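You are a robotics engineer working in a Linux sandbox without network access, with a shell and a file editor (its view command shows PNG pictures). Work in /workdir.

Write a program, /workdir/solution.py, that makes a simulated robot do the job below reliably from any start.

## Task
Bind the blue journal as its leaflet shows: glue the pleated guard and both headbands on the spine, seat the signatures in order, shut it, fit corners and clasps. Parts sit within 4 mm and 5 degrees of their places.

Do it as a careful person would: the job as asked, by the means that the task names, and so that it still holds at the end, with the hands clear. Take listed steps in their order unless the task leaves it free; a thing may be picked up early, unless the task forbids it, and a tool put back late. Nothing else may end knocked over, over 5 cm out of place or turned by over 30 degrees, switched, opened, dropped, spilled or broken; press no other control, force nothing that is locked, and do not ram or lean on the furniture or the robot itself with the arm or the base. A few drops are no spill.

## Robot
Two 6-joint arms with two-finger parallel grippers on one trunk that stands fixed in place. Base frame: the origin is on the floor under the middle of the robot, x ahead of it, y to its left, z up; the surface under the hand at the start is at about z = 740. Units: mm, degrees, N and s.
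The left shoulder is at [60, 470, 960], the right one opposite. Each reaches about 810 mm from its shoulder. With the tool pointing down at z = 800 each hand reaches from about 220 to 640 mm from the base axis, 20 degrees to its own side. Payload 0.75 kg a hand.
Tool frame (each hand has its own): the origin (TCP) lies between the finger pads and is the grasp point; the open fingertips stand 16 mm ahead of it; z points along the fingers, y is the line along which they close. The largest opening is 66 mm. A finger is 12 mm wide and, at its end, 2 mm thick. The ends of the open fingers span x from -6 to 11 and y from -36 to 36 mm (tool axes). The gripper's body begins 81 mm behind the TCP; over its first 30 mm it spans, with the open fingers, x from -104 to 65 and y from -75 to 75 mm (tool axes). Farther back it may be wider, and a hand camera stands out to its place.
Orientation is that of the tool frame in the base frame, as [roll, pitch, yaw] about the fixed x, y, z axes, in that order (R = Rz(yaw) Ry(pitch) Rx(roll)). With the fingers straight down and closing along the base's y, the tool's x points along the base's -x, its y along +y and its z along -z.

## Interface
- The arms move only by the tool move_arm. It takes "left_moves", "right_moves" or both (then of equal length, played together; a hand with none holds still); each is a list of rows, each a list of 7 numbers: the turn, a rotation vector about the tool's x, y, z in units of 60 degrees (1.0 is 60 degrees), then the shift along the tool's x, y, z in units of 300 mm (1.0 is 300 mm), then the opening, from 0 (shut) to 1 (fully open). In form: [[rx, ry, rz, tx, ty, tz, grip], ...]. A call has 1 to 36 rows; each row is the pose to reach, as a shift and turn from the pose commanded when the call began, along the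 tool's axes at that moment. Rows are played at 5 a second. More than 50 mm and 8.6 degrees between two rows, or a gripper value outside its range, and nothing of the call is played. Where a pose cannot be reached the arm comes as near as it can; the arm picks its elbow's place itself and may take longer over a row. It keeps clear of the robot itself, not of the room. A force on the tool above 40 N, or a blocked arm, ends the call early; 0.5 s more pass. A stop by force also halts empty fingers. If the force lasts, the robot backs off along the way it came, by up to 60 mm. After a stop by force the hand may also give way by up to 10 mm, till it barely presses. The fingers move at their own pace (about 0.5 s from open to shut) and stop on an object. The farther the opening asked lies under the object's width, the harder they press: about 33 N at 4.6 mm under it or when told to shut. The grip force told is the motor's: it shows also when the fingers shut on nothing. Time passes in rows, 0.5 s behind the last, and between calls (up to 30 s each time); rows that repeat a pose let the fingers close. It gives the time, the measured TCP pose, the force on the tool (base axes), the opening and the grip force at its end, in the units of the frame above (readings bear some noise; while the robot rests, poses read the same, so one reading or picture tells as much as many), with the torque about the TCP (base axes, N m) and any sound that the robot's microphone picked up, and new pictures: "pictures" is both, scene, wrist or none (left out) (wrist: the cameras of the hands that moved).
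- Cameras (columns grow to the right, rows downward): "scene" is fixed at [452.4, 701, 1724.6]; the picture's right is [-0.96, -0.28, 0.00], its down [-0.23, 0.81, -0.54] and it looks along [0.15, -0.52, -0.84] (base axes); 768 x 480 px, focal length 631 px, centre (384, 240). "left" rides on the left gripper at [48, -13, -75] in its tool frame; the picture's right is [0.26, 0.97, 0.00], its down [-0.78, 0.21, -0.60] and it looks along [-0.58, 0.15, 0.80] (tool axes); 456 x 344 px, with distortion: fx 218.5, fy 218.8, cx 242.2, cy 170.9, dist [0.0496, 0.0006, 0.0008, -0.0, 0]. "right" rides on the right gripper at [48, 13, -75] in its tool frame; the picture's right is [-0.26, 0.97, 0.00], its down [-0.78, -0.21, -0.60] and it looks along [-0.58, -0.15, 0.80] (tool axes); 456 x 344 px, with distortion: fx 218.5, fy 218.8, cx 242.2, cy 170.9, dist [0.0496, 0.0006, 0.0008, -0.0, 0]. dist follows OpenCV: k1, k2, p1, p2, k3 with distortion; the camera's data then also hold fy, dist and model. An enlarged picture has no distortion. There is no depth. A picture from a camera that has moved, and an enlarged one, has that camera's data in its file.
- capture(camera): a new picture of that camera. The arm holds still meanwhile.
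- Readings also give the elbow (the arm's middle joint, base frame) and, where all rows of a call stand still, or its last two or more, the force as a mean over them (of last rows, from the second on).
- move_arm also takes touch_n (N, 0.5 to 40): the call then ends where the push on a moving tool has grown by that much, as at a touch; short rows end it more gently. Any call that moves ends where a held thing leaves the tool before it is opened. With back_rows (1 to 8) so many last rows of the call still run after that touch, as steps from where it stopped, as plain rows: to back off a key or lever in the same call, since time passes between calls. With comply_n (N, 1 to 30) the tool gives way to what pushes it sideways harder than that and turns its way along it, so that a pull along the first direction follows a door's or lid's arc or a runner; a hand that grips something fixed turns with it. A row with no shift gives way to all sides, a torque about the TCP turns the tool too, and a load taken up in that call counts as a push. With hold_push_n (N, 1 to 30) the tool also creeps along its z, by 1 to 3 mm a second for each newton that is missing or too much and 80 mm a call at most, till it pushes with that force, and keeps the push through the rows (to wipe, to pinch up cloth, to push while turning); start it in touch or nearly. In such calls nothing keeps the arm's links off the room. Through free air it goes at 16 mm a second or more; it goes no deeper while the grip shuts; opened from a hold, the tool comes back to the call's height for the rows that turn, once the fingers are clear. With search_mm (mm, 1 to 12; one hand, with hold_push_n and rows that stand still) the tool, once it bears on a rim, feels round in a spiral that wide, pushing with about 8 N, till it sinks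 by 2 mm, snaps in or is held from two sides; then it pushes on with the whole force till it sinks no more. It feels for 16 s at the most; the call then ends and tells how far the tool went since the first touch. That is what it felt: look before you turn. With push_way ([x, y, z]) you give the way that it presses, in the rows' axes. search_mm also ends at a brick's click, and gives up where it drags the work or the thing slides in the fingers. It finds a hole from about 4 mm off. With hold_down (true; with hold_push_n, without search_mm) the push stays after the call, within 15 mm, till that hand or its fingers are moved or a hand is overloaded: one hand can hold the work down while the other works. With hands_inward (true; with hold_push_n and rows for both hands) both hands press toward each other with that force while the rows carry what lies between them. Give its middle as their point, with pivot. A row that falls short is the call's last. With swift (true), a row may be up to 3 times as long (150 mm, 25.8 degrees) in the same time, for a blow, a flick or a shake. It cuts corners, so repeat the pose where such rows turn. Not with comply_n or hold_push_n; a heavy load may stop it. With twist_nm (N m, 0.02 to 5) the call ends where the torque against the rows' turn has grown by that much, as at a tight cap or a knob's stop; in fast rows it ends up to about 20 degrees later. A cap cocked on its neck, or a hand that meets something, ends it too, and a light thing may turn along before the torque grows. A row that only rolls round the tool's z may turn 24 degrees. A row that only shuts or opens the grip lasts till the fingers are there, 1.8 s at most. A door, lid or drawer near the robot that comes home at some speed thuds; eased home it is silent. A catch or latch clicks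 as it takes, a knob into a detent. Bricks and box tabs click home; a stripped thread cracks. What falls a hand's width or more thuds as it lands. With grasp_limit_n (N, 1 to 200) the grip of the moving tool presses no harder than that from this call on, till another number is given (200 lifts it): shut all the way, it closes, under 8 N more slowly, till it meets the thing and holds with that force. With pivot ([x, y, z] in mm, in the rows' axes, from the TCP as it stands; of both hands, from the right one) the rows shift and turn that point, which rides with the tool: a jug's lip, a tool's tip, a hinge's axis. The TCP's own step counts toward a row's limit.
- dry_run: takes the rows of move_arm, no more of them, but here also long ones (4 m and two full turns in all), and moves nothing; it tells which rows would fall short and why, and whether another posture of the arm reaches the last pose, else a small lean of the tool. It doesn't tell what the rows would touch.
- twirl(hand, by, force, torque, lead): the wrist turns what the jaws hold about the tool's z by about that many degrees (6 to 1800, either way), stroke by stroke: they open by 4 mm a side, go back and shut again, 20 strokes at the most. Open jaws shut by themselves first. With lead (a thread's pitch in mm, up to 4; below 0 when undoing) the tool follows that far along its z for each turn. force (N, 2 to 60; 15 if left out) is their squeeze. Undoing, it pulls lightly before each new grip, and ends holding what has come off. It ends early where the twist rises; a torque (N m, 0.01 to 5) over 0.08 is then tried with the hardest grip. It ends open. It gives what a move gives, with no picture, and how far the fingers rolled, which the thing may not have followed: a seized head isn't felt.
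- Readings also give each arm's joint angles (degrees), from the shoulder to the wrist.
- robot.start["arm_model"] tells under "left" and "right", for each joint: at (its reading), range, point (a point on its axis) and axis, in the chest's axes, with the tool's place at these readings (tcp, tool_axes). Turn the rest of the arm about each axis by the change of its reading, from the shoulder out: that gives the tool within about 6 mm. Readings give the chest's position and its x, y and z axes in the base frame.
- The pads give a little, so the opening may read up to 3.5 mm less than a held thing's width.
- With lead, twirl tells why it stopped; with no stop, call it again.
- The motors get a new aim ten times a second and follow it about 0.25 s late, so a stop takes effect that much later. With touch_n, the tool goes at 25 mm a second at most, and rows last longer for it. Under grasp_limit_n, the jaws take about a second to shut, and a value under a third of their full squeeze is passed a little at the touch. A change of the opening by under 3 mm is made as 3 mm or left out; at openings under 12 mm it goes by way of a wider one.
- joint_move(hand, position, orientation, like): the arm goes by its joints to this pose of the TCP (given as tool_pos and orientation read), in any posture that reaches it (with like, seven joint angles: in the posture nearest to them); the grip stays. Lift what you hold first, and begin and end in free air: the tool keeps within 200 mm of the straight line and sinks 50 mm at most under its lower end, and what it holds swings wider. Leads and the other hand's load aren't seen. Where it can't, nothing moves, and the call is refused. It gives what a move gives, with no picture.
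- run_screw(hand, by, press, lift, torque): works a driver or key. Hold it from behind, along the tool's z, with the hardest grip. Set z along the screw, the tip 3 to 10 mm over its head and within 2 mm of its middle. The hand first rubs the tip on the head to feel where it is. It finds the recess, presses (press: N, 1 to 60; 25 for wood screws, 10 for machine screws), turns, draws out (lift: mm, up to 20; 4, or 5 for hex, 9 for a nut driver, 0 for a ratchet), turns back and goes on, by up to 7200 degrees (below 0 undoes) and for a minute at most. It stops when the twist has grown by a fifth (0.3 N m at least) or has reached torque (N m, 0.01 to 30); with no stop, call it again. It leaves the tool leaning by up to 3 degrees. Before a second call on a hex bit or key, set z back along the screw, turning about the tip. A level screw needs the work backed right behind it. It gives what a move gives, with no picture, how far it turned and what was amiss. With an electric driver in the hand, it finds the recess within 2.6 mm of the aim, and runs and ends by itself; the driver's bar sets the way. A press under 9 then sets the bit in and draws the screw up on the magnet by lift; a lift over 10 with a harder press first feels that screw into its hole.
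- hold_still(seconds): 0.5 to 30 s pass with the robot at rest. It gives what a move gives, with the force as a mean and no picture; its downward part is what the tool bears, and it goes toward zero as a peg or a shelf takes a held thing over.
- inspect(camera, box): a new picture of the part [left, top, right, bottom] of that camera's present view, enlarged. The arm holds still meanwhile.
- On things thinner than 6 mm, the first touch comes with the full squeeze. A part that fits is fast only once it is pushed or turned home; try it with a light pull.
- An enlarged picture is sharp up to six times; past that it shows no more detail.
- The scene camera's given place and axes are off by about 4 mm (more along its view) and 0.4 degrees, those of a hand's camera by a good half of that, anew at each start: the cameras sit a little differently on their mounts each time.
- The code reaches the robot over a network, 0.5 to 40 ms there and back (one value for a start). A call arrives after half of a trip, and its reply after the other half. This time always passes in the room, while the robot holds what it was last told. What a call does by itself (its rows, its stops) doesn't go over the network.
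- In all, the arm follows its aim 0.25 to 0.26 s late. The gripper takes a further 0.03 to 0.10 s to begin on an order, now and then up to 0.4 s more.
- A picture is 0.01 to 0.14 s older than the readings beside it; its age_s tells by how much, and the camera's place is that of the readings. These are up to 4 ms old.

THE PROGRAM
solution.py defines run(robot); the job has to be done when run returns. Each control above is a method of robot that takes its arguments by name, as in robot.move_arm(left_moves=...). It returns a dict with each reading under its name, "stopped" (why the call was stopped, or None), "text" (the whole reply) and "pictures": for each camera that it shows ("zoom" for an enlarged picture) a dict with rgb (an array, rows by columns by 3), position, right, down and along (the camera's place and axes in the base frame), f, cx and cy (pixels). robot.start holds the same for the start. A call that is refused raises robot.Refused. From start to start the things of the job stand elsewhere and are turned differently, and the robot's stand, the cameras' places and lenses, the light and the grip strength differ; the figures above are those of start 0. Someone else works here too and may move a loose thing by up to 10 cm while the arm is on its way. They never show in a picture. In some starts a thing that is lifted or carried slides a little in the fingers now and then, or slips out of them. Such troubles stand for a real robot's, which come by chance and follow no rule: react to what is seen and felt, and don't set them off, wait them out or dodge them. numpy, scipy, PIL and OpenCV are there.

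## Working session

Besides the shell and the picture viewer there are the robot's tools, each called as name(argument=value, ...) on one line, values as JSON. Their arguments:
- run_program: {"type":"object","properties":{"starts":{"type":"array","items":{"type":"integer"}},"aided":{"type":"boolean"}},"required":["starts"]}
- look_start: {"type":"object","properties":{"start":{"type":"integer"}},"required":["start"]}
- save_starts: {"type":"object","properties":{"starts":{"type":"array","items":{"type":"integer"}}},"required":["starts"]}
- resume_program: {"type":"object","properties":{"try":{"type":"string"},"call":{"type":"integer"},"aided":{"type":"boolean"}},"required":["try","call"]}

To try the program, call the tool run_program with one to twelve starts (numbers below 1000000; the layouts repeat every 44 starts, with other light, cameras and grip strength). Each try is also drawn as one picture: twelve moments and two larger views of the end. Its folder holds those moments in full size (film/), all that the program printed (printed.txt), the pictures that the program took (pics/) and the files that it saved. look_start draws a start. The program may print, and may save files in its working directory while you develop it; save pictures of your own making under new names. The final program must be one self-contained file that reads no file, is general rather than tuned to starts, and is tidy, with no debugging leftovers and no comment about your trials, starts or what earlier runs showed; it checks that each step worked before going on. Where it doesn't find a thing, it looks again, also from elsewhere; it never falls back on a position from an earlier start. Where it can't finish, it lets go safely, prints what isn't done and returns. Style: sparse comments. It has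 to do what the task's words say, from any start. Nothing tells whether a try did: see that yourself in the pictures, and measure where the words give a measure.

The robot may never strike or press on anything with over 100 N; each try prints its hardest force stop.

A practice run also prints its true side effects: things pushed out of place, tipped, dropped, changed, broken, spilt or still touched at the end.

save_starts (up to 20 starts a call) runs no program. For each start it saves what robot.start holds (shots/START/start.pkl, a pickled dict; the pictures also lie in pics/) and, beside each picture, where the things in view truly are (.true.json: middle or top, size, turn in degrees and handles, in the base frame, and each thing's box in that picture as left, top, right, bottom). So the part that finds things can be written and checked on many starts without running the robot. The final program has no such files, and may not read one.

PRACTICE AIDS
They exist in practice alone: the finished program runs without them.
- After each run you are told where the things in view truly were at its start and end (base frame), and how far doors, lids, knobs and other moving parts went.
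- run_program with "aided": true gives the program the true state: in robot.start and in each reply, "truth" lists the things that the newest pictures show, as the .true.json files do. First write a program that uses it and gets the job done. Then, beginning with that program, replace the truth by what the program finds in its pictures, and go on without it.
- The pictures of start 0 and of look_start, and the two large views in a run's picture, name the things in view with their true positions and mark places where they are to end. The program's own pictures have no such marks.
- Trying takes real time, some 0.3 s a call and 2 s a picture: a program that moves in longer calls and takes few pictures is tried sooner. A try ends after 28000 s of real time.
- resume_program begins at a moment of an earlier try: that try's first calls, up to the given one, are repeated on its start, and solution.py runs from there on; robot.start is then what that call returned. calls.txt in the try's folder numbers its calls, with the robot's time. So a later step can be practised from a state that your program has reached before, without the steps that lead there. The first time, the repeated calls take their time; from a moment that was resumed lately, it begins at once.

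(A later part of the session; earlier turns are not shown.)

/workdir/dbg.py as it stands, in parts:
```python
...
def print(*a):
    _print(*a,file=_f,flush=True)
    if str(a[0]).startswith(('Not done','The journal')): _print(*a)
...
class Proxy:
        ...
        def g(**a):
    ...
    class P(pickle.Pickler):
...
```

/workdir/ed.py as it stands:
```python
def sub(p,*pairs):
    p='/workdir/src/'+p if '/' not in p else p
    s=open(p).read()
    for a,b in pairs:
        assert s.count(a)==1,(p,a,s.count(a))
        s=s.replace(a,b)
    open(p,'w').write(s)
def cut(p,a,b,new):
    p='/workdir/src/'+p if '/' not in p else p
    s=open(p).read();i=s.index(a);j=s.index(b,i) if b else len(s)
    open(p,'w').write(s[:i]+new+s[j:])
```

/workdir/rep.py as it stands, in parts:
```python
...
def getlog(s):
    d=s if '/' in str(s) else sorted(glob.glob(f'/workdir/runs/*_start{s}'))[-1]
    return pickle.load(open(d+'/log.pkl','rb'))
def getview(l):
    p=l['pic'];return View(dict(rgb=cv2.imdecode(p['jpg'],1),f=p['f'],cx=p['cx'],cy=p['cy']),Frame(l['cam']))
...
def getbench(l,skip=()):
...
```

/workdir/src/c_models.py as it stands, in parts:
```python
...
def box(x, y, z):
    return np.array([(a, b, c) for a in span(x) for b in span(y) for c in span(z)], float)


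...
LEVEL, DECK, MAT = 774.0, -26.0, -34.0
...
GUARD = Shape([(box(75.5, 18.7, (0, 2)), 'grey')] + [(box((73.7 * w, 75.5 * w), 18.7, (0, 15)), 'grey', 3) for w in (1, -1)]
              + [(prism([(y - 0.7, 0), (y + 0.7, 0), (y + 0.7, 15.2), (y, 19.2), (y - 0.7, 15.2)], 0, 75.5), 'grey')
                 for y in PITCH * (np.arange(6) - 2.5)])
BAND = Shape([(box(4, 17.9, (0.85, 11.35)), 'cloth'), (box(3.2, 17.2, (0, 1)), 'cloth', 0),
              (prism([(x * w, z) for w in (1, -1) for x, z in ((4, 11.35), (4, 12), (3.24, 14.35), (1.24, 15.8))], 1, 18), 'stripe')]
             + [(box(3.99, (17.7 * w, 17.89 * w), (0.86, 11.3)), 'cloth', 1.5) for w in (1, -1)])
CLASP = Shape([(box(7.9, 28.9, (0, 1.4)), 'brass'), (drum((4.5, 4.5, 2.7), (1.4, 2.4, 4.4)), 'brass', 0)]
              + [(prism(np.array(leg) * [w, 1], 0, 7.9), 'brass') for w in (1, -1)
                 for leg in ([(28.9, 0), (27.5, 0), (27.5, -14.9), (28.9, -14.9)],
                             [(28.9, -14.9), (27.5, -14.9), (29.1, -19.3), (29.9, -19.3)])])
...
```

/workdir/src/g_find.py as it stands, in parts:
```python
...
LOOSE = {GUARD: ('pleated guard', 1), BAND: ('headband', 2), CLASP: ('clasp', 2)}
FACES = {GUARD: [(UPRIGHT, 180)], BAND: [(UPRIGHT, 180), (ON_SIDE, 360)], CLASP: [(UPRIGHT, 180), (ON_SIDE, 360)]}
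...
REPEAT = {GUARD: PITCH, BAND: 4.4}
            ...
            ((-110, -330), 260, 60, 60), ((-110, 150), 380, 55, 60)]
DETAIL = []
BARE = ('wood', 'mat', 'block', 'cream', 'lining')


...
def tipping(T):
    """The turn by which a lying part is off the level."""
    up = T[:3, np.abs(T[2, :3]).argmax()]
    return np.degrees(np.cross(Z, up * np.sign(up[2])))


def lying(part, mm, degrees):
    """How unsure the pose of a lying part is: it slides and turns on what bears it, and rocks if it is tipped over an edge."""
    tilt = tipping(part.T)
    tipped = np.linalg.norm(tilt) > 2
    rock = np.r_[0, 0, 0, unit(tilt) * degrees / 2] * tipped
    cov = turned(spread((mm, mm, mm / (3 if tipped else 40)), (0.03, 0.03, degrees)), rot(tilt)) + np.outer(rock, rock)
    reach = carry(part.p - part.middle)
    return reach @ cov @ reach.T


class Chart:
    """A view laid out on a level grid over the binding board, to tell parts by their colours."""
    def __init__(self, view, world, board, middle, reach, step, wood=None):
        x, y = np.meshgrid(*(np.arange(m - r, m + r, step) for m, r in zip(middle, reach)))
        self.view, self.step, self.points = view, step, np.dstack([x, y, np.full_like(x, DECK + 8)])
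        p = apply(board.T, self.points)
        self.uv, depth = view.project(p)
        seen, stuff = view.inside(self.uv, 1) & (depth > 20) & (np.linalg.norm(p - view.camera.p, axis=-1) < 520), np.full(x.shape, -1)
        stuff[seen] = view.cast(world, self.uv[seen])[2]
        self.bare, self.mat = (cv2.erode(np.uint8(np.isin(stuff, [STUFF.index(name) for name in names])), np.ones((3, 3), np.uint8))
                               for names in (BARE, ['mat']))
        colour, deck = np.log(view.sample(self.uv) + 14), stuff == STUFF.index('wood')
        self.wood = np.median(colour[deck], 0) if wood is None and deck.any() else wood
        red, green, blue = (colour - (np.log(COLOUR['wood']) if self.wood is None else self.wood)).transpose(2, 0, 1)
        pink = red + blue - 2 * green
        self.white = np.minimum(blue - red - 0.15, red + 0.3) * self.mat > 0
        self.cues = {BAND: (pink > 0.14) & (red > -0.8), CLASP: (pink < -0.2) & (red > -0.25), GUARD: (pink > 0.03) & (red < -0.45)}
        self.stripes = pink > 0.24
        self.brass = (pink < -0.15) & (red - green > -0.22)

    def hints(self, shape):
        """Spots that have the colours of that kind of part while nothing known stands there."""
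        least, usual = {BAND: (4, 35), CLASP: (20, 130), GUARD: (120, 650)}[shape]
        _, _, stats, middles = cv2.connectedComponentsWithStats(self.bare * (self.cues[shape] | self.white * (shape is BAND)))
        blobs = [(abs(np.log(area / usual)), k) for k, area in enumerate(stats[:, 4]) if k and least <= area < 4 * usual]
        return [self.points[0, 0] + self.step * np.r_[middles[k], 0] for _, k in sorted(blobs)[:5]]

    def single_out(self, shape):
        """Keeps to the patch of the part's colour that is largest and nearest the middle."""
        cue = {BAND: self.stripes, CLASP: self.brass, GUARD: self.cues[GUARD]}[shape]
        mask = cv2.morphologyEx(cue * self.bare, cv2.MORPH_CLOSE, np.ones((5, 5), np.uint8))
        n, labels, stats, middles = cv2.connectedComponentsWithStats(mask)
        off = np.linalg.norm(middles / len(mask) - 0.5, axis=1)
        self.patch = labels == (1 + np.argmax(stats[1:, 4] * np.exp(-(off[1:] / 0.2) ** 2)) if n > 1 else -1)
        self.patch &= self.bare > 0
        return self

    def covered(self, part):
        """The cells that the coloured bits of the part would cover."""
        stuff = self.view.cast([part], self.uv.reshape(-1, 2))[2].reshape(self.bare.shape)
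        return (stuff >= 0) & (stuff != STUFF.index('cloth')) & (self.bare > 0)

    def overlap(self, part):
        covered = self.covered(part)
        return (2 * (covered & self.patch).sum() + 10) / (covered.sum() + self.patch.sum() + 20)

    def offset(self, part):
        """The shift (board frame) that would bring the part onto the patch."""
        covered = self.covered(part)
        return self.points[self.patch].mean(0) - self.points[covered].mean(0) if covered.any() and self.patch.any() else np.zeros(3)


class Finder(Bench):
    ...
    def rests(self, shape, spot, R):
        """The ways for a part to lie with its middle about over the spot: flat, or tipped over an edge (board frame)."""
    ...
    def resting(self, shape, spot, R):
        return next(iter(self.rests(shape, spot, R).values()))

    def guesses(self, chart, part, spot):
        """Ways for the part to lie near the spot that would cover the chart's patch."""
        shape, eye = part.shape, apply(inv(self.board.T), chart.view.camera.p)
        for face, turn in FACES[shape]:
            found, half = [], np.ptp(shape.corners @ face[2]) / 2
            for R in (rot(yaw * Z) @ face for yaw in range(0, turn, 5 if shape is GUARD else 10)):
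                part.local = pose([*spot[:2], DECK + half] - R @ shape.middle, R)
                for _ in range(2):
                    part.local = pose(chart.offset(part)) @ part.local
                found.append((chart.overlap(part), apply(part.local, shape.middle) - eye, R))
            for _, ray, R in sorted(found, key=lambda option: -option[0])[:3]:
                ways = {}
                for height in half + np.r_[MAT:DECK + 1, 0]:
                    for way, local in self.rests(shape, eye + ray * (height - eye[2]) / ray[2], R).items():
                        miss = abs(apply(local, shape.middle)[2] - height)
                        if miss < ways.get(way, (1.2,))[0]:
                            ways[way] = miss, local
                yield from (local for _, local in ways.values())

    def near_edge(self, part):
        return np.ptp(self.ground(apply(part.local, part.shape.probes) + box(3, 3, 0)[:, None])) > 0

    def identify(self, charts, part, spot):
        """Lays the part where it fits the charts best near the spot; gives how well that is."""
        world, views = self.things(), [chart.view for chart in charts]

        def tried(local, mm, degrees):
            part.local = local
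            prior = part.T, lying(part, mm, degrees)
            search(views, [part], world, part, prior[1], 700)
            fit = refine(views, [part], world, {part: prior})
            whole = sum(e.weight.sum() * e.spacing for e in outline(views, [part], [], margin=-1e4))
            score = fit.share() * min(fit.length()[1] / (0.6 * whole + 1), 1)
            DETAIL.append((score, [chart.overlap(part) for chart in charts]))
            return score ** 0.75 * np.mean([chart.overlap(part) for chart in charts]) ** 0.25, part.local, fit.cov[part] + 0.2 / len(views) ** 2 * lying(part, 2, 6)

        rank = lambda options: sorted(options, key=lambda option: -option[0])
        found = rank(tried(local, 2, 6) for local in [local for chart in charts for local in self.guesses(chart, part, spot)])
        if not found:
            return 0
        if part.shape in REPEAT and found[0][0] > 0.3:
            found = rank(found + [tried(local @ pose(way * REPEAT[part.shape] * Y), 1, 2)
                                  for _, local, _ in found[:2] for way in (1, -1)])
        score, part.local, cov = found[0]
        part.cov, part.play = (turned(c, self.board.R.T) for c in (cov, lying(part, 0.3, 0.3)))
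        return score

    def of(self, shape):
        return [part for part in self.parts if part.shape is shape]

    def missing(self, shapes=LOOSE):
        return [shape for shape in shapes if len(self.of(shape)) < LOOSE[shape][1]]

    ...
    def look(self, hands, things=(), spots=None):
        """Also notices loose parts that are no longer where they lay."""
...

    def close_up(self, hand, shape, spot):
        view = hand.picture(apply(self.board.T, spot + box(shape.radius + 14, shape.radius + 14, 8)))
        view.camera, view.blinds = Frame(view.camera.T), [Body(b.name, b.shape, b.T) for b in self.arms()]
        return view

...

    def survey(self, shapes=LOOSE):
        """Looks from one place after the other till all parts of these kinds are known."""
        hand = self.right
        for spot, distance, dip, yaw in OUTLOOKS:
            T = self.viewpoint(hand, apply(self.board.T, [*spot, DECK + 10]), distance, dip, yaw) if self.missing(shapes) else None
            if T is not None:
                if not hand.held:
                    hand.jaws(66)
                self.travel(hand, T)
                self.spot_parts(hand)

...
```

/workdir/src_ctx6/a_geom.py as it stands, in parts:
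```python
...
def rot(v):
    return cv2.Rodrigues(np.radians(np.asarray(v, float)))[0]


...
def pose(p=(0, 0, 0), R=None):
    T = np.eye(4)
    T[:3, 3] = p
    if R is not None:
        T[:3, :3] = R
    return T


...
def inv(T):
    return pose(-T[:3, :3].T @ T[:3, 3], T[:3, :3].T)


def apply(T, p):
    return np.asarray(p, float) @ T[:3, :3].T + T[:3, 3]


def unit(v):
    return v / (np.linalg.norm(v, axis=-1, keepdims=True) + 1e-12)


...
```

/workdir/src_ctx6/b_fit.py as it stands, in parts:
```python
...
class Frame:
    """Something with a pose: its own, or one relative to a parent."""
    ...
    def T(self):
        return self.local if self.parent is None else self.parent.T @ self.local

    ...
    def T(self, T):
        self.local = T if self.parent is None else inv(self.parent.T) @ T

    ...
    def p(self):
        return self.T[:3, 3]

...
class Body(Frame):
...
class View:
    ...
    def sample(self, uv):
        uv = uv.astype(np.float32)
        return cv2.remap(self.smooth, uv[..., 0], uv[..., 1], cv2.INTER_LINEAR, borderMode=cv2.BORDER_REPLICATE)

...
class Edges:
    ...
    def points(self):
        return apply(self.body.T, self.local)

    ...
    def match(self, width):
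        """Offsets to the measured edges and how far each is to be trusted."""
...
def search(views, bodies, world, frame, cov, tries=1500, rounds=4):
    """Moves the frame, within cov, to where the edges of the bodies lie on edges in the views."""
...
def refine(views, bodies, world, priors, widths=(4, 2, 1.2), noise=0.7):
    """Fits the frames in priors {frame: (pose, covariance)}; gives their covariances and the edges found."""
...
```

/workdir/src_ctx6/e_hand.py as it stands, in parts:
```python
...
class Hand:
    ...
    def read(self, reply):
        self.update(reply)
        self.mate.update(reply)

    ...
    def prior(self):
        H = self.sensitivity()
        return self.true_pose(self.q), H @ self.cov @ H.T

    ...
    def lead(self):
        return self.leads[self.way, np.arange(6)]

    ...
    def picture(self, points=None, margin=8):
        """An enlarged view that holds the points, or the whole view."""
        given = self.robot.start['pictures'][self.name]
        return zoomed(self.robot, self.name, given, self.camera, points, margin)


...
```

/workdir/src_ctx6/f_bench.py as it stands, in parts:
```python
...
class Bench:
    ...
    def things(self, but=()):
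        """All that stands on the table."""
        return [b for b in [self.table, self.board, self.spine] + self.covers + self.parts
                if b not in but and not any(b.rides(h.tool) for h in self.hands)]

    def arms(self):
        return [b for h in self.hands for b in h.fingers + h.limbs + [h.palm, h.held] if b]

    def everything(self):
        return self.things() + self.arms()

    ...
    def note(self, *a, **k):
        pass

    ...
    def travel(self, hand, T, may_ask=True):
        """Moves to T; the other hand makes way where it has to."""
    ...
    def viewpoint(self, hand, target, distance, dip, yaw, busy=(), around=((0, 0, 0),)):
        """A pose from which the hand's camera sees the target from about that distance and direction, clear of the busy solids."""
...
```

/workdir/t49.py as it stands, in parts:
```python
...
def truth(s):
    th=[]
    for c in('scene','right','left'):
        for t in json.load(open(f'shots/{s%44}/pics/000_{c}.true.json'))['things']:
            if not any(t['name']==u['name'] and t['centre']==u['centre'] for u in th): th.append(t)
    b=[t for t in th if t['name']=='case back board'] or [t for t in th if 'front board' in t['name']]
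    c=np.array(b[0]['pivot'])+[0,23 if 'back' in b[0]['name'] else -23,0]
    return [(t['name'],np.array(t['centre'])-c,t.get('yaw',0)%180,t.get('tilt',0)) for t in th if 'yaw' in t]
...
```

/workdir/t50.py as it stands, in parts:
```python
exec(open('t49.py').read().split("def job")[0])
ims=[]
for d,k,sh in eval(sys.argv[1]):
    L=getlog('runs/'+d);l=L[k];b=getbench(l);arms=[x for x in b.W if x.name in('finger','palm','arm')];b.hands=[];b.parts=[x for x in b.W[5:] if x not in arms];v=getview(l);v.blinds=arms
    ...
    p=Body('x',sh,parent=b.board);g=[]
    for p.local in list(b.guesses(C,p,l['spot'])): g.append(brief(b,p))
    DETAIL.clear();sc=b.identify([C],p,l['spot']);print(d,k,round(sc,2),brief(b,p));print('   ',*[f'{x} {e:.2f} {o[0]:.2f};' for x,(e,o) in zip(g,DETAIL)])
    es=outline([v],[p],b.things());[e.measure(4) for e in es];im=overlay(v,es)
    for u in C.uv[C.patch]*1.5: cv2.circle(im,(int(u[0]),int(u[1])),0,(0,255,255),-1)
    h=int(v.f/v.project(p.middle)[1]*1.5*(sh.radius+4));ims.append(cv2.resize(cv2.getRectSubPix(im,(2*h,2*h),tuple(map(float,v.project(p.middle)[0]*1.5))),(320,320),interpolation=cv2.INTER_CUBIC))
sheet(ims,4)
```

View /workdir/v/m.png

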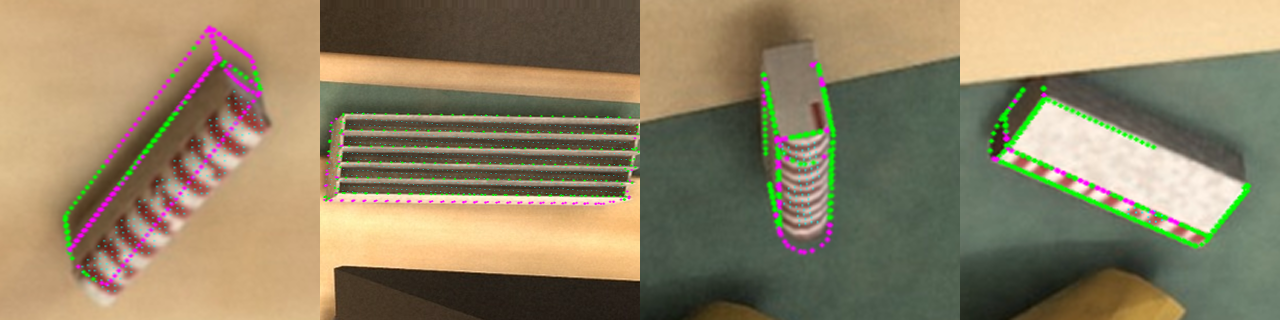

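```bash
cd /workdir && python3 - <<'E'
from ed import *
sub('g_find.py',("unit(tilt) * degrees / 2]","unit(tilt) * degrees / 4]"),
("        def tried(local, mm, degrees):\n            part.local = local\n            prior = part.T, lying(part, mm, degrees)\n            search(views, [part], world, part, prior[1], 700)\n",
"        def tried(local, doubt):\n            part.local = local\n            prior = part.T, lying(part, 2, 6)\n            search(views, [part], world, part, lying(part, doubt, 2 + 2 * doubt), 700)\n"),
("""        found = rank(tried(local, 2, 6) for local in [local for chart in charts for local in self.guesses(chart, part, spot)])""",
"""        guesses = [local for chart in charts for local in self.guesses(chart, part, spot)]
        found = rank(tried(local, doubt) for local in guesses for doubt in (0.4, 2))"""),
("REPEAT[part.shape] * Y), 1, 2)","REPEAT[part.shape] * Y), 0.7)"))
E
OMP_NUM_THREADS=1 python3 t50.py "[('033_start3',4,BAND),('034_start4',5,BAND)]" | cut -c1-200;OMP_NUM_THREADS=1 python3 t49.py '03[2346]'
```

```text
033_start3 4 0.57 [  17.9 -260.8  -18.1] y135 T0
    [  17.3 -260.1  -18.1] y130 T0 0.51 0.83; [  17.3 -260.1  -18.1] y140 T0 0.33 0.48; [  17.4 -260.2  -18.1] y120 T0 0.50 0.83; [  25.4 -256.4  -22. ] y130 T90 0.33 0.47; [  24.8 -255.8  -22. ] y140
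034_start4 5 0.63 [  -3.7 -300.6  -18.1] y135 T0
    [  -3.3 -300.9  -18.1] y140 T0 0.57 0.87; [  -3.1 -300.9  -18.1] y130 T0 0.57 0.87; [  -3.4 -301.   -18.1] y150 T0 0.56 0.87; [   4.7 -298.5  -22. ] y130 T90 0.56 0.86; [   3.9 -297.7  -22. ] y140
103 leads
033_start13 lea7 clasp 0.30(0.25 [0.53]) FALSE [ 237. -397.  -22.] 1s
033_start3 lea4 dband 0.57(0.51 [0.83]) e=[-1.1 -0.8 -0.1] y1 T0/0 1s
033_start3 lea7 clasp 0.52(0.42 [0.96]) e=[-1.8 -0.6 -0.1] y-0 T0/0 1s
033_start3 sec9 dband 0.57(0.49 [0.88 0.89]) e=[ 0.1 -0.2 -0.1] y1 T0/0 2s
033_start3 sec11 dband 0.56(0.49 [0.85 0.84]) e=[-0.5 -0.8 -0.1] y1 T0/0 2s
034_start1 sec8 dband 0.61(0.55 [0.92 0.75]) e=[-0.7 -1.6 -2.6] y1 T16/17 2s
034_start17 lea3 dband 0.60(0.63 [0.51]) e=[ 0.1 -0.3 -0.4] y0 T26/27 1s
034_start17 lea8 guard 0.67(0.64 [0.77]) e=[2.7 8.7 0.6] y0 T0/0 BAD 0s
034_start2 lea11 guard 0.73(0.67 [0.94]) e=[-1.   0.1 -2.8] y-0 T14/21 BAD 1s
034_start2 sec14 guard 0.65(0.61 [0.92 0.64]) e=[-0.9 -0.1 -1.6] y-0 T15/21 BAD 2s
034_start4 lea6 clasp 0.31(0.26 [0.49]) FALSE [ 237. -397.  -22.] 1s
034_start4 sec8 dband 0.62(0.56 [0.84 0.86]) e=[-0.1 -0.8 -0.1] y-0 T0/0 2s
034_start4 lea13 clasp 0.51(0.46 [0.7]) e=[ 0.6 -1.5 -0.2] y1 T0/0 1s
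034_start9 lea11 dband 0.46(0.45 [0.5]) FALSE [220. 444. -30.] 1s
036_start14 sec7 dband 0.59(0.54 [0.71 0.85]) e=[-0.2 -0.3  2.1] y0 T90/90 2s
036_start17 lea3 dband 0.66(0.65 [0.68]) e=[ 5.   0.  -3.7] y0 T32/27 BAD 1s
036_start17 sec15 dband 0.58(0.51 [0.93 0.77]) e=[ 0.8  1.7 -0.1] y0 T0/0 2s
036_start17 lea21 dband 0.67(0.68 [0.65]) e=[ 6.9 -0.2 -4. ] y-0 T29/27 BAD 1s
036_start2 lea9 guard 0.73(0.67 [0.93]) e=[-0.7  0.5 -2.1] y-0 T14/21 BAD 1s
036_start2 lea11 clasp 0.40(0.33 [0.7]) FALSE [ 187. -284.  -26.] 1s
036_start2 sec13 guard 0.68(0.65 [0.93 0.65]) e=[-0.8  0.1 -1.4] y-0 T14/21 BAD 2s
036_start9 lea5 dband 0.55(0.74 [0.23]) e=[-1.2 -0.9  0. ] y-0 T90/90 1s
036_start9 sec8 dband 0.55(0.56 [0.24 0.8 ]) e=[-1.7 -0.7  0.2] y0 T90/90 2s
036_start9 lea11 clasp 0.39(0.33 [0.65]) FALSE [ 187. -285.  -26.] 1s
036_start9 sec13 clasp 0.31(0.26 [0.61 0.37]) FALSE [ 185. -287.  -26.] 2s
```

View /workdir/v/m.png

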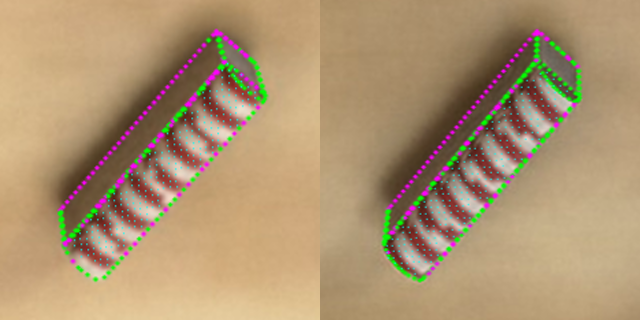

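```bash
cd /workdir && sed -i "s/print('   ',\*\[f'{x} {e:.2f} {o\[0\]:.2f};' for x,(e,o) in zip(g,DETAIL)\])/print('   ',*g,*[f'{e:.2f} {o[0]:.2f};' for (e,o) in DETAIL])/; s/(320,320)/(600,600)/" t50.py && OMP_NUM_THREADS=1 python3 t50.py "[('034_start17',8,GUARD),('036_start2',13,GUARD)]"
```

```text
034_start17 8 0.67 [-137.3  -39.3  -16.4] y166 T0
    [-129.7  -42.4  -16.4] y160 T0 0.38 0.77; 0.44 0.78; 0.64 0.77; 0.34 0.75; 0.64 0.77; 0.33 0.73;
036_start2 13 0.24 [-200.1  -86.   -18.7] y139 T4
    [-201.   -85.   -19.2] y130 T4 [-200.1  -84.1  -19.1] y135 T4 [-199.1  -83.8  -19. ] y140 T5 0.11 0.51; 0.13 0.51; 0.14 0.51; 0.18 0.51; 0.14 0.51; 0.15 0.51;
```

View /workdir/v/m.png

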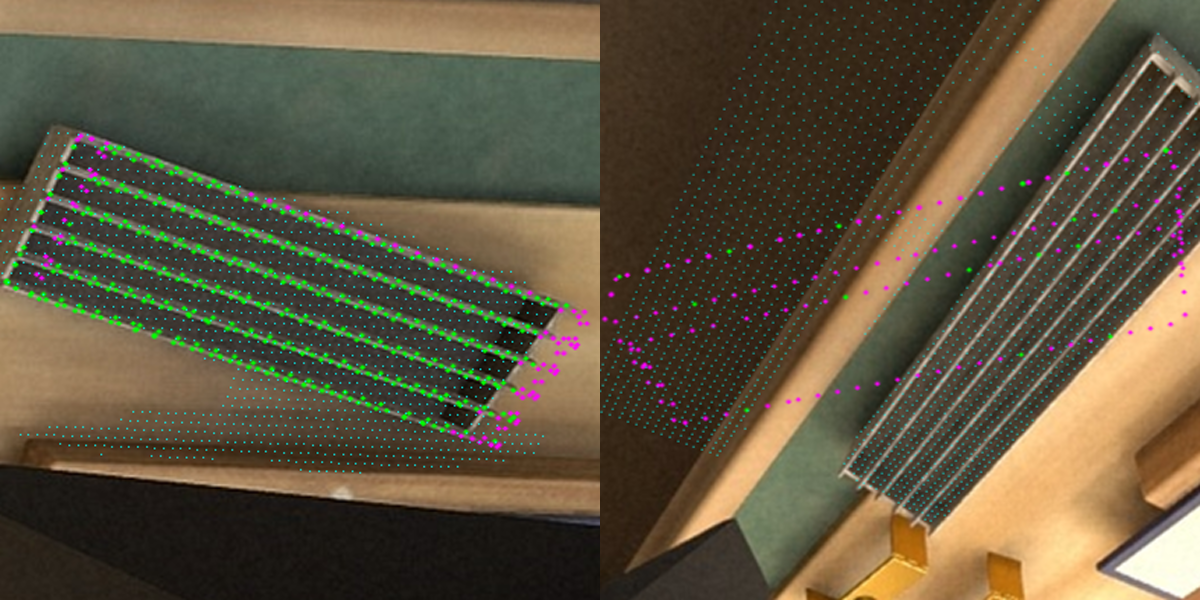

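```bash
cd /workdir && cat > t51.py <<'E'
exec(open('t49.py').read().split("def job")[0])
for d in sorted(glob.glob('runs/03[2346]_start*')):
    L=getlog(d);TR=truth(int(d.split('start')[1]));g=[t for t in TR if 'guard' in t[0]][0]
    for line in open(d+'/log.txt'):
        if line.startswith('== 2') or ' take ' in line: break
        m=re.match(r'\s+(lead|second) (\d+) ([\d.]+) \[.*?\] pleated',line)
        if not m or 'spot' not in L[int(m[2])]: continue
        k=int(m[2]);l=L[k];b=getbench(l);arms=[x for x in b.W if x.name in('finger','palm','arm')];b.hands=[];b.parts=[x for x in b.W[5:] if x not in arms];v=getview(l)
        w=L[max(j for j in range(k) if L[j]['name'].endswith('look'))];wb=getbench(w);wood=Chart(getview(w),wb.W,wb.board,(30,-15),(260,455),6).wood
        C=Chart(v,b.things()+arms,b.board,g[1],(92,92),2.5,wood);p=Body('g',GUARD,parent=b.board);p.local=b.resting(GUARD,g[1],rot((g[2]+90)*Z))
        cov=np.uint8(C.covered(p));inn=cv2.erode(cov,np.ones((3,3),np.uint8))>0;out=(cv2.dilate(cov,np.ones((5,5),np.uint8))==0)&(C.bare>0)
        r,gr,bl=(np.log(v.sample(C.uv)+14)-wood).transpose(2,0,1);P=lambda x,m:np.percentile(x[m],(10,50,90)).round(2) if m.sum()>20 else ''
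        green=out&(r-gr<-.3);dark=out&(r<-.45)&~green
        print(d[5:],k,'guard r',P(r,inn),'b-r',P(bl-r,inn),'r-g',P(r-gr,inn),'| dark b-r',P(bl-r,dark),'| mat r-g',P(r-gr,green))
E
OMP_NUM_THREADS=1 python3 t51.py
```

```text
033_start13 3 guard r [-1.07 -0.87 -0.57] b-r [0.15 0.2  0.25] r-g [-0.09 -0.07 -0.04] | dark b-r [-0.23 -0.11 -0.06] | mat r-g 
033_start3 3 guard r [-0.89 -0.71 -0.45] b-r [0.18 0.24 0.29] r-g [-0.11 -0.08 -0.06] | dark b-r [-0.19 -0.09  0.38] | mat r-g [-0.34 -0.33 -0.31]
034_start1 3 guard r [-1.17 -0.94 -0.59] b-r [0.15 0.21 0.28] r-g [-0.09 -0.07 -0.04] | dark b-r [-0.24 -0.12  0.22] | mat r-g 
034_start14 3 guard r [-0.97 -0.83 -0.44] b-r [0.13 0.19 0.25] r-g [-0.09 -0.06 -0.03] | dark b-r [-0.22 -0.14 -0.07] | mat r-g 
034_start17 8 guard r [-1.03 -0.92 -0.52] b-r [0.26 0.33 0.36] r-g [-0.12 -0.1  -0.07] | dark b-r [-0.17  0.23  0.44] | mat r-g [-0.35 -0.33 -0.31]
034_start17 12 guard r [-1.25 -0.95 -0.55] b-r [0.22 0.3  0.39] r-g [-0.13 -0.1  -0.06] | dark b-r [-0.24  0.04  0.36] | mat r-g [-0.37 -0.35 -0.32]
034_start2 11 guard r [-1.06 -0.85 -0.32] b-r [0.06 0.17 0.28] r-g [-0.08 -0.03  0.01] | dark b-r [0.04 0.19 0.41] | mat r-g 
034_start2 14 guard r [-1.25 -1.07 -0.59] b-r [0.19 0.29 0.38] r-g [-0.12 -0.09 -0.04] | dark b-r [-0.43 -0.01  0.35] | mat r-g [-0.35 -0.32 -0.3 ]
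034_start4 3 guard r [-1.05 -0.89 -0.55] b-r [0.15 0.19 0.24] r-g [-0.08 -0.06 -0.04] | dark b-r [-0.23 -0.12 -0.07] | mat r-g 
034_start9 3 guard r [-0.9  -0.72 -0.43] b-r [0.15 0.2  0.25] r-g [-0.09 -0.07 -0.04] | dark b-r [-0.25 -0.14 -0.08] | mat r-g 
036_start14 3 guard r [-0.98 -0.82 -0.41] b-r [0.12 0.19 0.26] r-g [-0.09 -0.06 -0.03] | dark b-r [-0.19 -0.13  0.38] | mat r-g [-0.34 -0.32 -0.31]
036_start17 9 guard r [-1.  -0.9 -0.5] b-r [0.26 0.32 0.36] r-g [-0.12 -0.1  -0.07] | dark b-r [-0.21  0.22  0.32] | mat r-g [-0.35 -0.34 -0.31]
036_start17 13 guard r [-1.24 -0.99 -0.63] b-r [0.25 0.33 0.38] r-g [-0.14 -0.11 -0.07] | dark b-r [-0.28 -0.02  0.32] | mat r-g [-0.36 -0.34 -0.31]
036_start17 30 guard r [-1.09 -0.98 -0.57] b-r [0.27 0.33 0.36] r-g [-0.12 -0.1  -0.07] | dark b-r [-0.13  0.22  0.43] | mat r-g [-0.36 -0.33 -0.31]
036_start17 32 guard r [-1.19 -0.94 -0.63] b-r [0.24 0.33 0.38] r-g [-0.13 -0.1  -0.06] | dark b-r [-0.24 -0.02  0.22] | mat r-g [-0.35 -0.33 -0.31]
036_start2 9 guard r [-1.1  -0.88 -0.35] b-r [0.09 0.19 0.31] r-g [-0.1  -0.06 -0.02] | dark b-r [0.07 0.22 0.39] | mat r-g [-0.33 -0.31 -0.3 ]
036_start2 13 guard r [-1.15 -0.97 -0.57] b-r [0.26 0.31 0.4 ] r-g [-0.13 -0.1  -0.08] | dark b-r [-0.38 -0.01  0.09] | mat r-g [-0.34 -0.32 -0.3 ]
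036_start9 3 guard r [-0.89 -0.71 -0.42] b-r [0.15 0.2  0.24] r-g [-0.09 -0.07 -0.05] | dark b-r [-0.23 -0.16 -0.08] | mat r-g 
```

```bash
cd /workdir && python3 - <<'E'
from ed import *
cut('g_find.py',"        self.white = np.minimum","    def hints(self",'''        self.cues = {BAND: pink > 0.24, CLASP: (pink < -0.19) & (red - green > -0.22),
                     GUARD: (blue - red > 0.08) & (red - green > -0.17) & (red < -0.35)}
        self.pale = (pink > 0.14) & (red > -0.8) | (blue - red > 0.15) & (red > -0.3) & (self.mat > 0)

''')
sub('g_find.py',("(self.cues[shape] | self.white * (shape is BAND))","(self.pale if shape is BAND else self.cues[shape])"),
("""        cue = {BAND: self.stripes, CLASP: self.brass, GUARD: self.cues[GUARD]}[shape]
        mask = cv2.morphologyEx(cue * self.bare,""","""        mask = cv2.morphologyEx(self.cues[shape] * self.bare,"""),
("for doubt in (0.4, 2))","for doubt in (0.4, 1 + part.shape.radius / 20))"),
("lying(part, doubt, 2 + 2 * doubt)","lying(part, doubt, min(2 + 2 * doubt, 6))"),
("prior = part.T, lying(part, 2, 6)\n            search(views, [part], world, part, lying(part, doubt, min(2 + 2 * doubt, 6)), 700)\n            fit = refine(views, [part], world, {part: prior})",
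 "search(views, [part], world, part, lying(part, doubt, min(2 + 2 * doubt, 6)), 700)\n            fit = refine(views, [part], world, {part: (self.board.T @ local, lying(part, 2 + doubt, 6))})"))
E
cat > t52.py <<'E'
# are the true parts hinted in the survey's whole views?
exec(open('t49.py').read().split("def job")[0])
for d in sorted(glob.glob('runs/'+sys.argv[1]+'_start*')):
    L=getlog(d);TR=truth(int(d.split('start')[1]));o=[]
    for k,l in enumerate(L[:30]):
        if not l['name'].endswith('1:look') or l['pic']['f']>300: continue
        if any(n in('headband','clasp','pleated guard') and abs(T[2,3]-760)>25 for n,T in l['world']): break
        b=getbench(l,skip=('headband','clasp','pleated guard'));v=getview(l);C=Chart(v,b.W,b.board,(30,-15),(260,455),3);s=''
        for sh,key in((GUARD,'guard'),(BAND,'headband'),(CLASP,'clasp')):
            H=C.hints(sh);T=[t[1] for t in TR if key in t[0]];s+=' '+key[0]
            for t in T:
                i,j=((t[:2]-C.points[0,0,:2])/3).astype(int)[::-1];vis=C.bare[i-2:i+3,j-2:j+3].all()
                r=[n for n,h in enumerate(H) if np.linalg.norm((h-t)[:2])<14+sh.radius/4];s+=str(r[0]) if r else 'X' if vis else '.'
            s+=f'/{len(H)}'
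        o.append(f'{k}:{s}')
        if len(o)==4: break
    print(d[5:],' | '.join(o))
E
export OMP_NUM_THREADS=1; python3 t52.py '03[346]'; python3 t49.py '03[2346]' | grep -E 'BAD|FALSE|guard|clasp'
```

```text
033_start13 2: g0/1 h01/2 c0./1 | 8: g1/2 h10/4 c10/2 | 10: g0/2 h01/2 cX0/2 | 12: g./1 h../1 c10/2
033_start3 2: g0/1 h10/3 c0./1 | 8: g0/1 h01/4 c.0/1 | 10: g0/1 h.0/1 c0./1 | 12: g0/2 h.0/5 c10/4
034_start1 2: g0/1 h01/2 c../0 | 7: g0/1 h01/4 c../0 | 9: gX/1 h01/5 c../0 | 11: g0/2 h0./4 c02/3
034_start14 2: g0/1 h.0/1 c../0 | 6: g0/1 h12/4 c../1 | 8: g0/2 h01/2 c10/3 | 12: g./0 h.0/2 c0./1
034_start17 2: g./0 h.0/1 c0./1 | 5: g./0 h.0/1 c0./1 | 7: g0/2 h01/5 c10/3 | 11: g0/2 h../2 c0./1
034_start2 2: g./0 h10/2 c../0 | 6: g./0 h0./2 c../0 | 8: g./0 h10/2 c0./4 | 10: g0/2 h10/5 cX1/2
034_start4 2: g0/1 h10/2 c../0 | 7: g0/1 h10/2 c01/2 | 9: g./0 h../1 c../1 | 11: g0/2 h10/2 c20/3
034_start9 2: g0/1 h10/2 c../0 | 6: g0/2 h10/2 cX0/2 | 10: g./2 h../1 c../0 | 12: g0/1 hX./5 c../0
036_start14 2: g0/1 h.0/1 c../0 | 6: g0/2 h01/3 c../1 | 8: g0/2 h10/3 c10/3
036_start17 2: g./0 h.0/1 c0./1 | 6: g./0 h.0/1 c0./1 | 8: g0/2 h01/3 c20/3 | 12: g0/1 h0./5 c01/3
036_start2 2: g./0 h10/2 c../0 | 6: g./0 h0./2 c../0 | 8: g0/2 h10/2 cX1/2 | 12: g0/1 h.0/3 c01/2
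036_start9 2: g0/1 h10/2 c../0 | 7: g./1 h0./1 c../1 | 9: g0/2 h10/2 cX1/2 | 12: g./0 h0./2 c../0
033_start3 lea6 clasp 0.31(0.23 [0.7]) FALSE [ 218. -388.  -26.] 1s
033_start3 lea7 clasp 0.51(0.42 [0.95]) e=[-1.8 -0.6 -0.1] y-0 T0/0 1s
034_start1 lea6 clasp 0.30(0.26 [0.49]) FALSE [ 236. -390.  -22.] 1s
034_start2 lea5 clasp 0.32(0.27 [0.55]) FALSE [ 237. -389.  -22.] 1s
034_start2 lea11 guard 0.63(0.59 [0.73]) e=[-1.9  4.3 -8. ] y-1 T4/21 BAD 1s
034_start2 sec14 guard 0.64(0.59 [0.7  0.91]) e=[-1.5 -0.2 -2. ] y-0 T11/21 BAD 2s
034_start4 lea6 clasp 0.30(0.26 [0.5]) FALSE [ 235. -396.  -22.] 1s
034_start9 lea11 dband 0.46(0.44 [0.5]) FALSE [220. 444. -30.] 1s
036_start17 lea21 dband 0.66(0.67 [0.66]) e=[ 3.1 -0.3 -4.1] y-0 T26/27 BAD 1s
036_start2 lea9 guard 0.65(0.63 [0.72]) e=[-0.8  2.4 -7.5] y-1 T9/21 BAD 1s
036_start2 lea11 clasp 0.42(0.36 [0.69]) FALSE [ 189. -283.  -26.] 1s
036_start2 sec13 guard 0.71(0.65 [0.94 0.92]) e=[-1.1  0.1 -1.5] y-0 T12/21 BAD 2s
036_start9 lea11 clasp 0.39(0.33 [0.65]) FALSE [ 187. -285.  -26.] 1s
```

```bash
cd /workdir && python3 - <<'E'
from ed import *
cut('g_find.py',"    def guesses(self","    def near_edge",'''    def guesses(self, chart, part, spot):
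        """Level poses of the part near the spot that would cover the chart's patch."""
        shape = part.shape
        for face, turn in FACES[shape]:
            found = []
            for R in (rot(yaw * Z) @ face for yaw in range(0, turn, 5 if shape is GUARD else 10)):
                part.local = pose([*spot[:2], DECK + 8] - R @ shape.middle, R)
                for _ in range(2):
                    part.local = pose(chart.offset(part)) @ part.local
                found.append((chart.overlap(part), part.local))
            yield from (local for _, local in sorted(found, key=lambda option: -option[0])[:3])

    def lays(self, shape, view, local):
        """The ways for a part to rest so that the view shows it about as at that pose."""
        eye, R, ways = apply(inv(self.board.T), view.camera.p), rot(-tipping(local)) @ local[:3, :3], {}
        ray = apply(local, shape.middle) - eye
        for height in np.ptp(shape.corners @ R[2]) / 2 + np.r_[MAT:DECK + 1, 0]:
            for way, rest in self.rests(shape, eye + ray * (height - eye[2]) / ray[2], R).items():
                miss = abs(apply(rest, shape.middle)[2] - height)
                if miss < ways.get(way, (1.2,))[0]:
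                    ways[way] = miss, rest
        return [rest for _, rest in ways.values()]

''')
cut('g_find.py',"        rank = lambda","        part.cov, part.play =",'''        shape, rank = part.shape, lambda options: sorted(options, key=lambda option: -option[0])
        found = rank(tried(rest, doubt) for chart in charts for local in self.guesses(chart, part, spot)
                     for rest in self.lays(shape, chart.view, local) for doubt in (0.4, 1 + shape.radius / 20))
        shifts = {way * REPEAT.get(shape, 0) for way in (0, 1, -1)}
        found = rank(tried(rest, 0.5) for score, local, _ in found[:3] if score > 0.3 for shift in shifts
                     for rest in self.lays(shape, views[-1], local @ pose(shift * Y)))
        if not found:
            return 0
        score, part.local, cov = found[0]
''')
sub('g_find.py',("""    return np.degrees(np.cross(Z, up * np.sign(up[2])))""","""    return unit(np.cross(Z, up * np.sign(up[2]))) * np.degrees(np.arccos(min(abs(up[2]), 1)))"""),
("unit(tilt) * degrees / 4]","unit(tilt) * degrees / 10]"),("mm / (3 if tipped else 40)","mm / (4 if tipped else 40)"),
("        self.cues = {BAND: pink > 0.24, CLASP: (pink < -0.19) & (red - green > -0.22),","        glare = deck & (colour[..., :2].min(-1) > np.log(256))\n        self.cues = {BAND: pink > 0.24, CLASP: (pink < -0.19) & (red - green > -0.22) | glare,"))
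cut('g_find.py',"    def close_up(self","    def survey(self",'''    def close_up(self, hand, shape, spot, wood):
        reach = shape.radius + 14
        view = hand.picture(apply(self.board.T, spot + box(reach, reach, 8)))
        view.camera, view.blinds = Frame(view.camera.T), [Body(b.name, b.shape, b.T) for b in self.arms()]
        level = spot + (spot - apply(inv(self.board.T), view.camera.p)) * (spot[2] - DECK - 8) / (view.camera.p[2] - LEVEL - spot[2])
        return Chart(view, self.everything(), self.board, level, (reach, reach), reach / 36, wood).single_out(shape)

    def spot_parts(self, hand):
        """Adds the missing parts that the hand sees; a doubtful one gets a second look from the side."""
        whole, leads = Chart(self.look([hand]).views[0], self.everything(), self.board, (30, -15), (260, 455), 3), []
        for shape in self.missing():
            sure = len(self.of(shape))
            for spot in whole.hints(shape):
                if sure < LOOSE[shape][1]:
                    part, chart = Body(LOOSE[shape][0], shape, parent=self.board), self.close_up(hand, shape, spot, whole.wood)
                    score = self.identify([chart], part, spot)
                    self.note('lead', chart.view, hand, part=part, score=score, spot=spot)
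                    leads.append((score, part, chart))
                    sure += score > SURE
        for score, part, chart in sorted(leads, key=lambda lead: -lead[0]):
            spot = apply(part.local, part.shape.middle)
            known = any((np.abs(apply(inv(other.T), part.middle) - other.shape.middle) < other.shape.high - other.shape.middle + 2).all()
                        for other in self.parts)
            if known or score < 0.4 or not self.missing([part.shape]):
                continue
            least = SURE
            if score < least or self.near_edge(part):
                around = np.vstack([np.zeros(3), 12 * np.array([X, -X, Y, -Y])])
                seen_from = np.degrees(np.arctan2(*(part.middle - chart.view.camera.p)[1::-1]))
                sides = sorted((70, -45, 15), key=lambda yaw: -min(abs(yaw - seen_from), 70))
                poses = (self.viewpoint(hand, part.middle + 6 * Z, 200 + part.shape.radius, 52, yaw, around=around) for yaw in sides)
                T = next((T for T in poses if T is not None), None)
                if T is not None:
                    self.travel(hand, T)
                    self.look([hand])
                    second = self.close_up(hand, part.shape, spot, whole.wood)
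                    score, least = self.identify([chart, second], part, spot), 0.47
                    self.note('second', second.view, hand, part=part, score=score, spot=spot)
            if score > least:
                self.parts.append(part)

''')
sub('g_find.py',("DETAIL = []\n","DETAIL = []\nSURE = 0.63\n"))
E
export OMP_NUM_THREADS=1; python3 t52.py '03[346]' | grep X; time python3 t49.py '03[2346]'
```

```text
034_start1 2: g0/1 h01/2 c../0 | 7: g0/1 h01/4 c../0 | 9: gX/1 h01/5 c../0 | 11: g0/2 h0./4 c01/3
034_start2 2: g./0 h10/2 c../0 | 6: g./0 h0./2 c../0 | 8: g./0 h10/2 c0./4 | 10: g0/2 h10/5 cX1/5
034_start9 2: g0/1 h10/2 c../0 | 6: g0/2 h10/2 c20/4 | 10: g./2 h../1 c../0 | 12: g0/1 hX./5 c../0
036_start9 2: g0/1 h10/2 c../0 | 7: g./1 h0./1 c../1 | 9: g0/2 h10/2 cX1/2 | 12: g./0 h0./2 c../0
103 leads
033_start13 lea7 clasp 0.30(0.26 [0.51]) FALSE [ 236. -397.  -22.] 1s
033_start3 lea4 dband 0.57(0.51 [0.83]) e=[-1.1 -0.8 -0.1] y1 T0/0 1s
033_start3 lea5 dband 0.62(0.55 [0.88]) e=[-1.8 -0.8 -0.1] y0 T0/0 1s
033_start3 lea6 clasp 0.31(0.24 [0.7]) FALSE [ 218. -388.  -26.] 1s
033_start3 lea7 clasp 0.51(0.42 [0.96]) e=[-1.8 -0.6 -0.1] y-0 T0/0 1s
033_start3 sec9 dband 0.56(0.49 [0.88 0.89]) e=[ 0.2 -0.1 -0.1] y1 T0/0 2s
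033_start3 sec11 dband 0.56(0.49 [0.85 0.85]) e=[-0.5 -0.8 -0.1] y1 T0/0 2s
034_start1 lea6 clasp 0.31(0.23 [0.75]) FALSE [ 231. -384.  -26.] 1s
034_start1 sec8 dband 0.60(0.54 [0.92 0.76]) e=[-1.1 -1.2 -1.5] y1 T16/17 3s
034_start17 lea3 dband 0.61(0.64 [0.53]) e=[-0.4 -0.4 -0.1] y0 T28/27 1s
034_start2 lea5 clasp 0.32(0.26 [0.55]) FALSE [ 237. -389.  -22.] 1s
034_start2 lea11 guard 0.66(0.65 [0.7]) e=[-0.4  0.3 -2.4] y-0 T17/21 BAD 1s
034_start4 sec8 dband 0.62(0.56 [0.85 0.86]) e=[-0.1 -0.8 -0.1] y0 T0/0 2s
034_start9 lea11 dband 0.40(0.38 [0.5]) FALSE [224. 443. -30.] 1s
036_start14 sec7 dband 0.49(0.43 [0.74 0.67]) e=[-0.6 -0.5 -0. ] y1 T90/90 3s
036_start17 lea3 dband 0.63(0.63 [0.66]) e=[-3.7 -0.8  1.5] y1 T32/27 BAD 1s
036_start17 sec15 dband 0.58(0.51 [0.93 0.78]) e=[ 0.8  1.7 -0.1] y0 T0/0 3s
036_start17 lea21 dband 0.70(0.71 [0.69]) e=[ 3.7 -0.4 -1.9] y0 T33/27 BAD 1s
036_start2 lea9 guard 0.67(0.67 [0.72]) e=[-4.1 -2.2  0.8] y-1 T21/21 BAD 1s
036_start2 lea11 clasp 0.42(0.36 [0.68]) FALSE [ 188. -283.  -26.] 1s
036_start2 sec13 guard 0.71(0.65 [0.95 0.91]) e=[-1.5  0.1 -1.7] y-0 T10/21 BAD 3s
036_start9 lea5 dband 0.55(0.74 [0.23]) e=[-1.2 -0.9  0. ] y-0 T90/90 1s
036_start9 sec8 dband 0.55(0.57 [0.24 0.8 ]) e=[-1.6 -0.6  0.2] y0 T90/90 3s
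036_start9 lea11 clasp 0.39(0.33 [0.66]) FALSE [ 188. -284.  -26.] 1s
real	1m12.301s
user	2m19.996s
sys	0m0.710s
```

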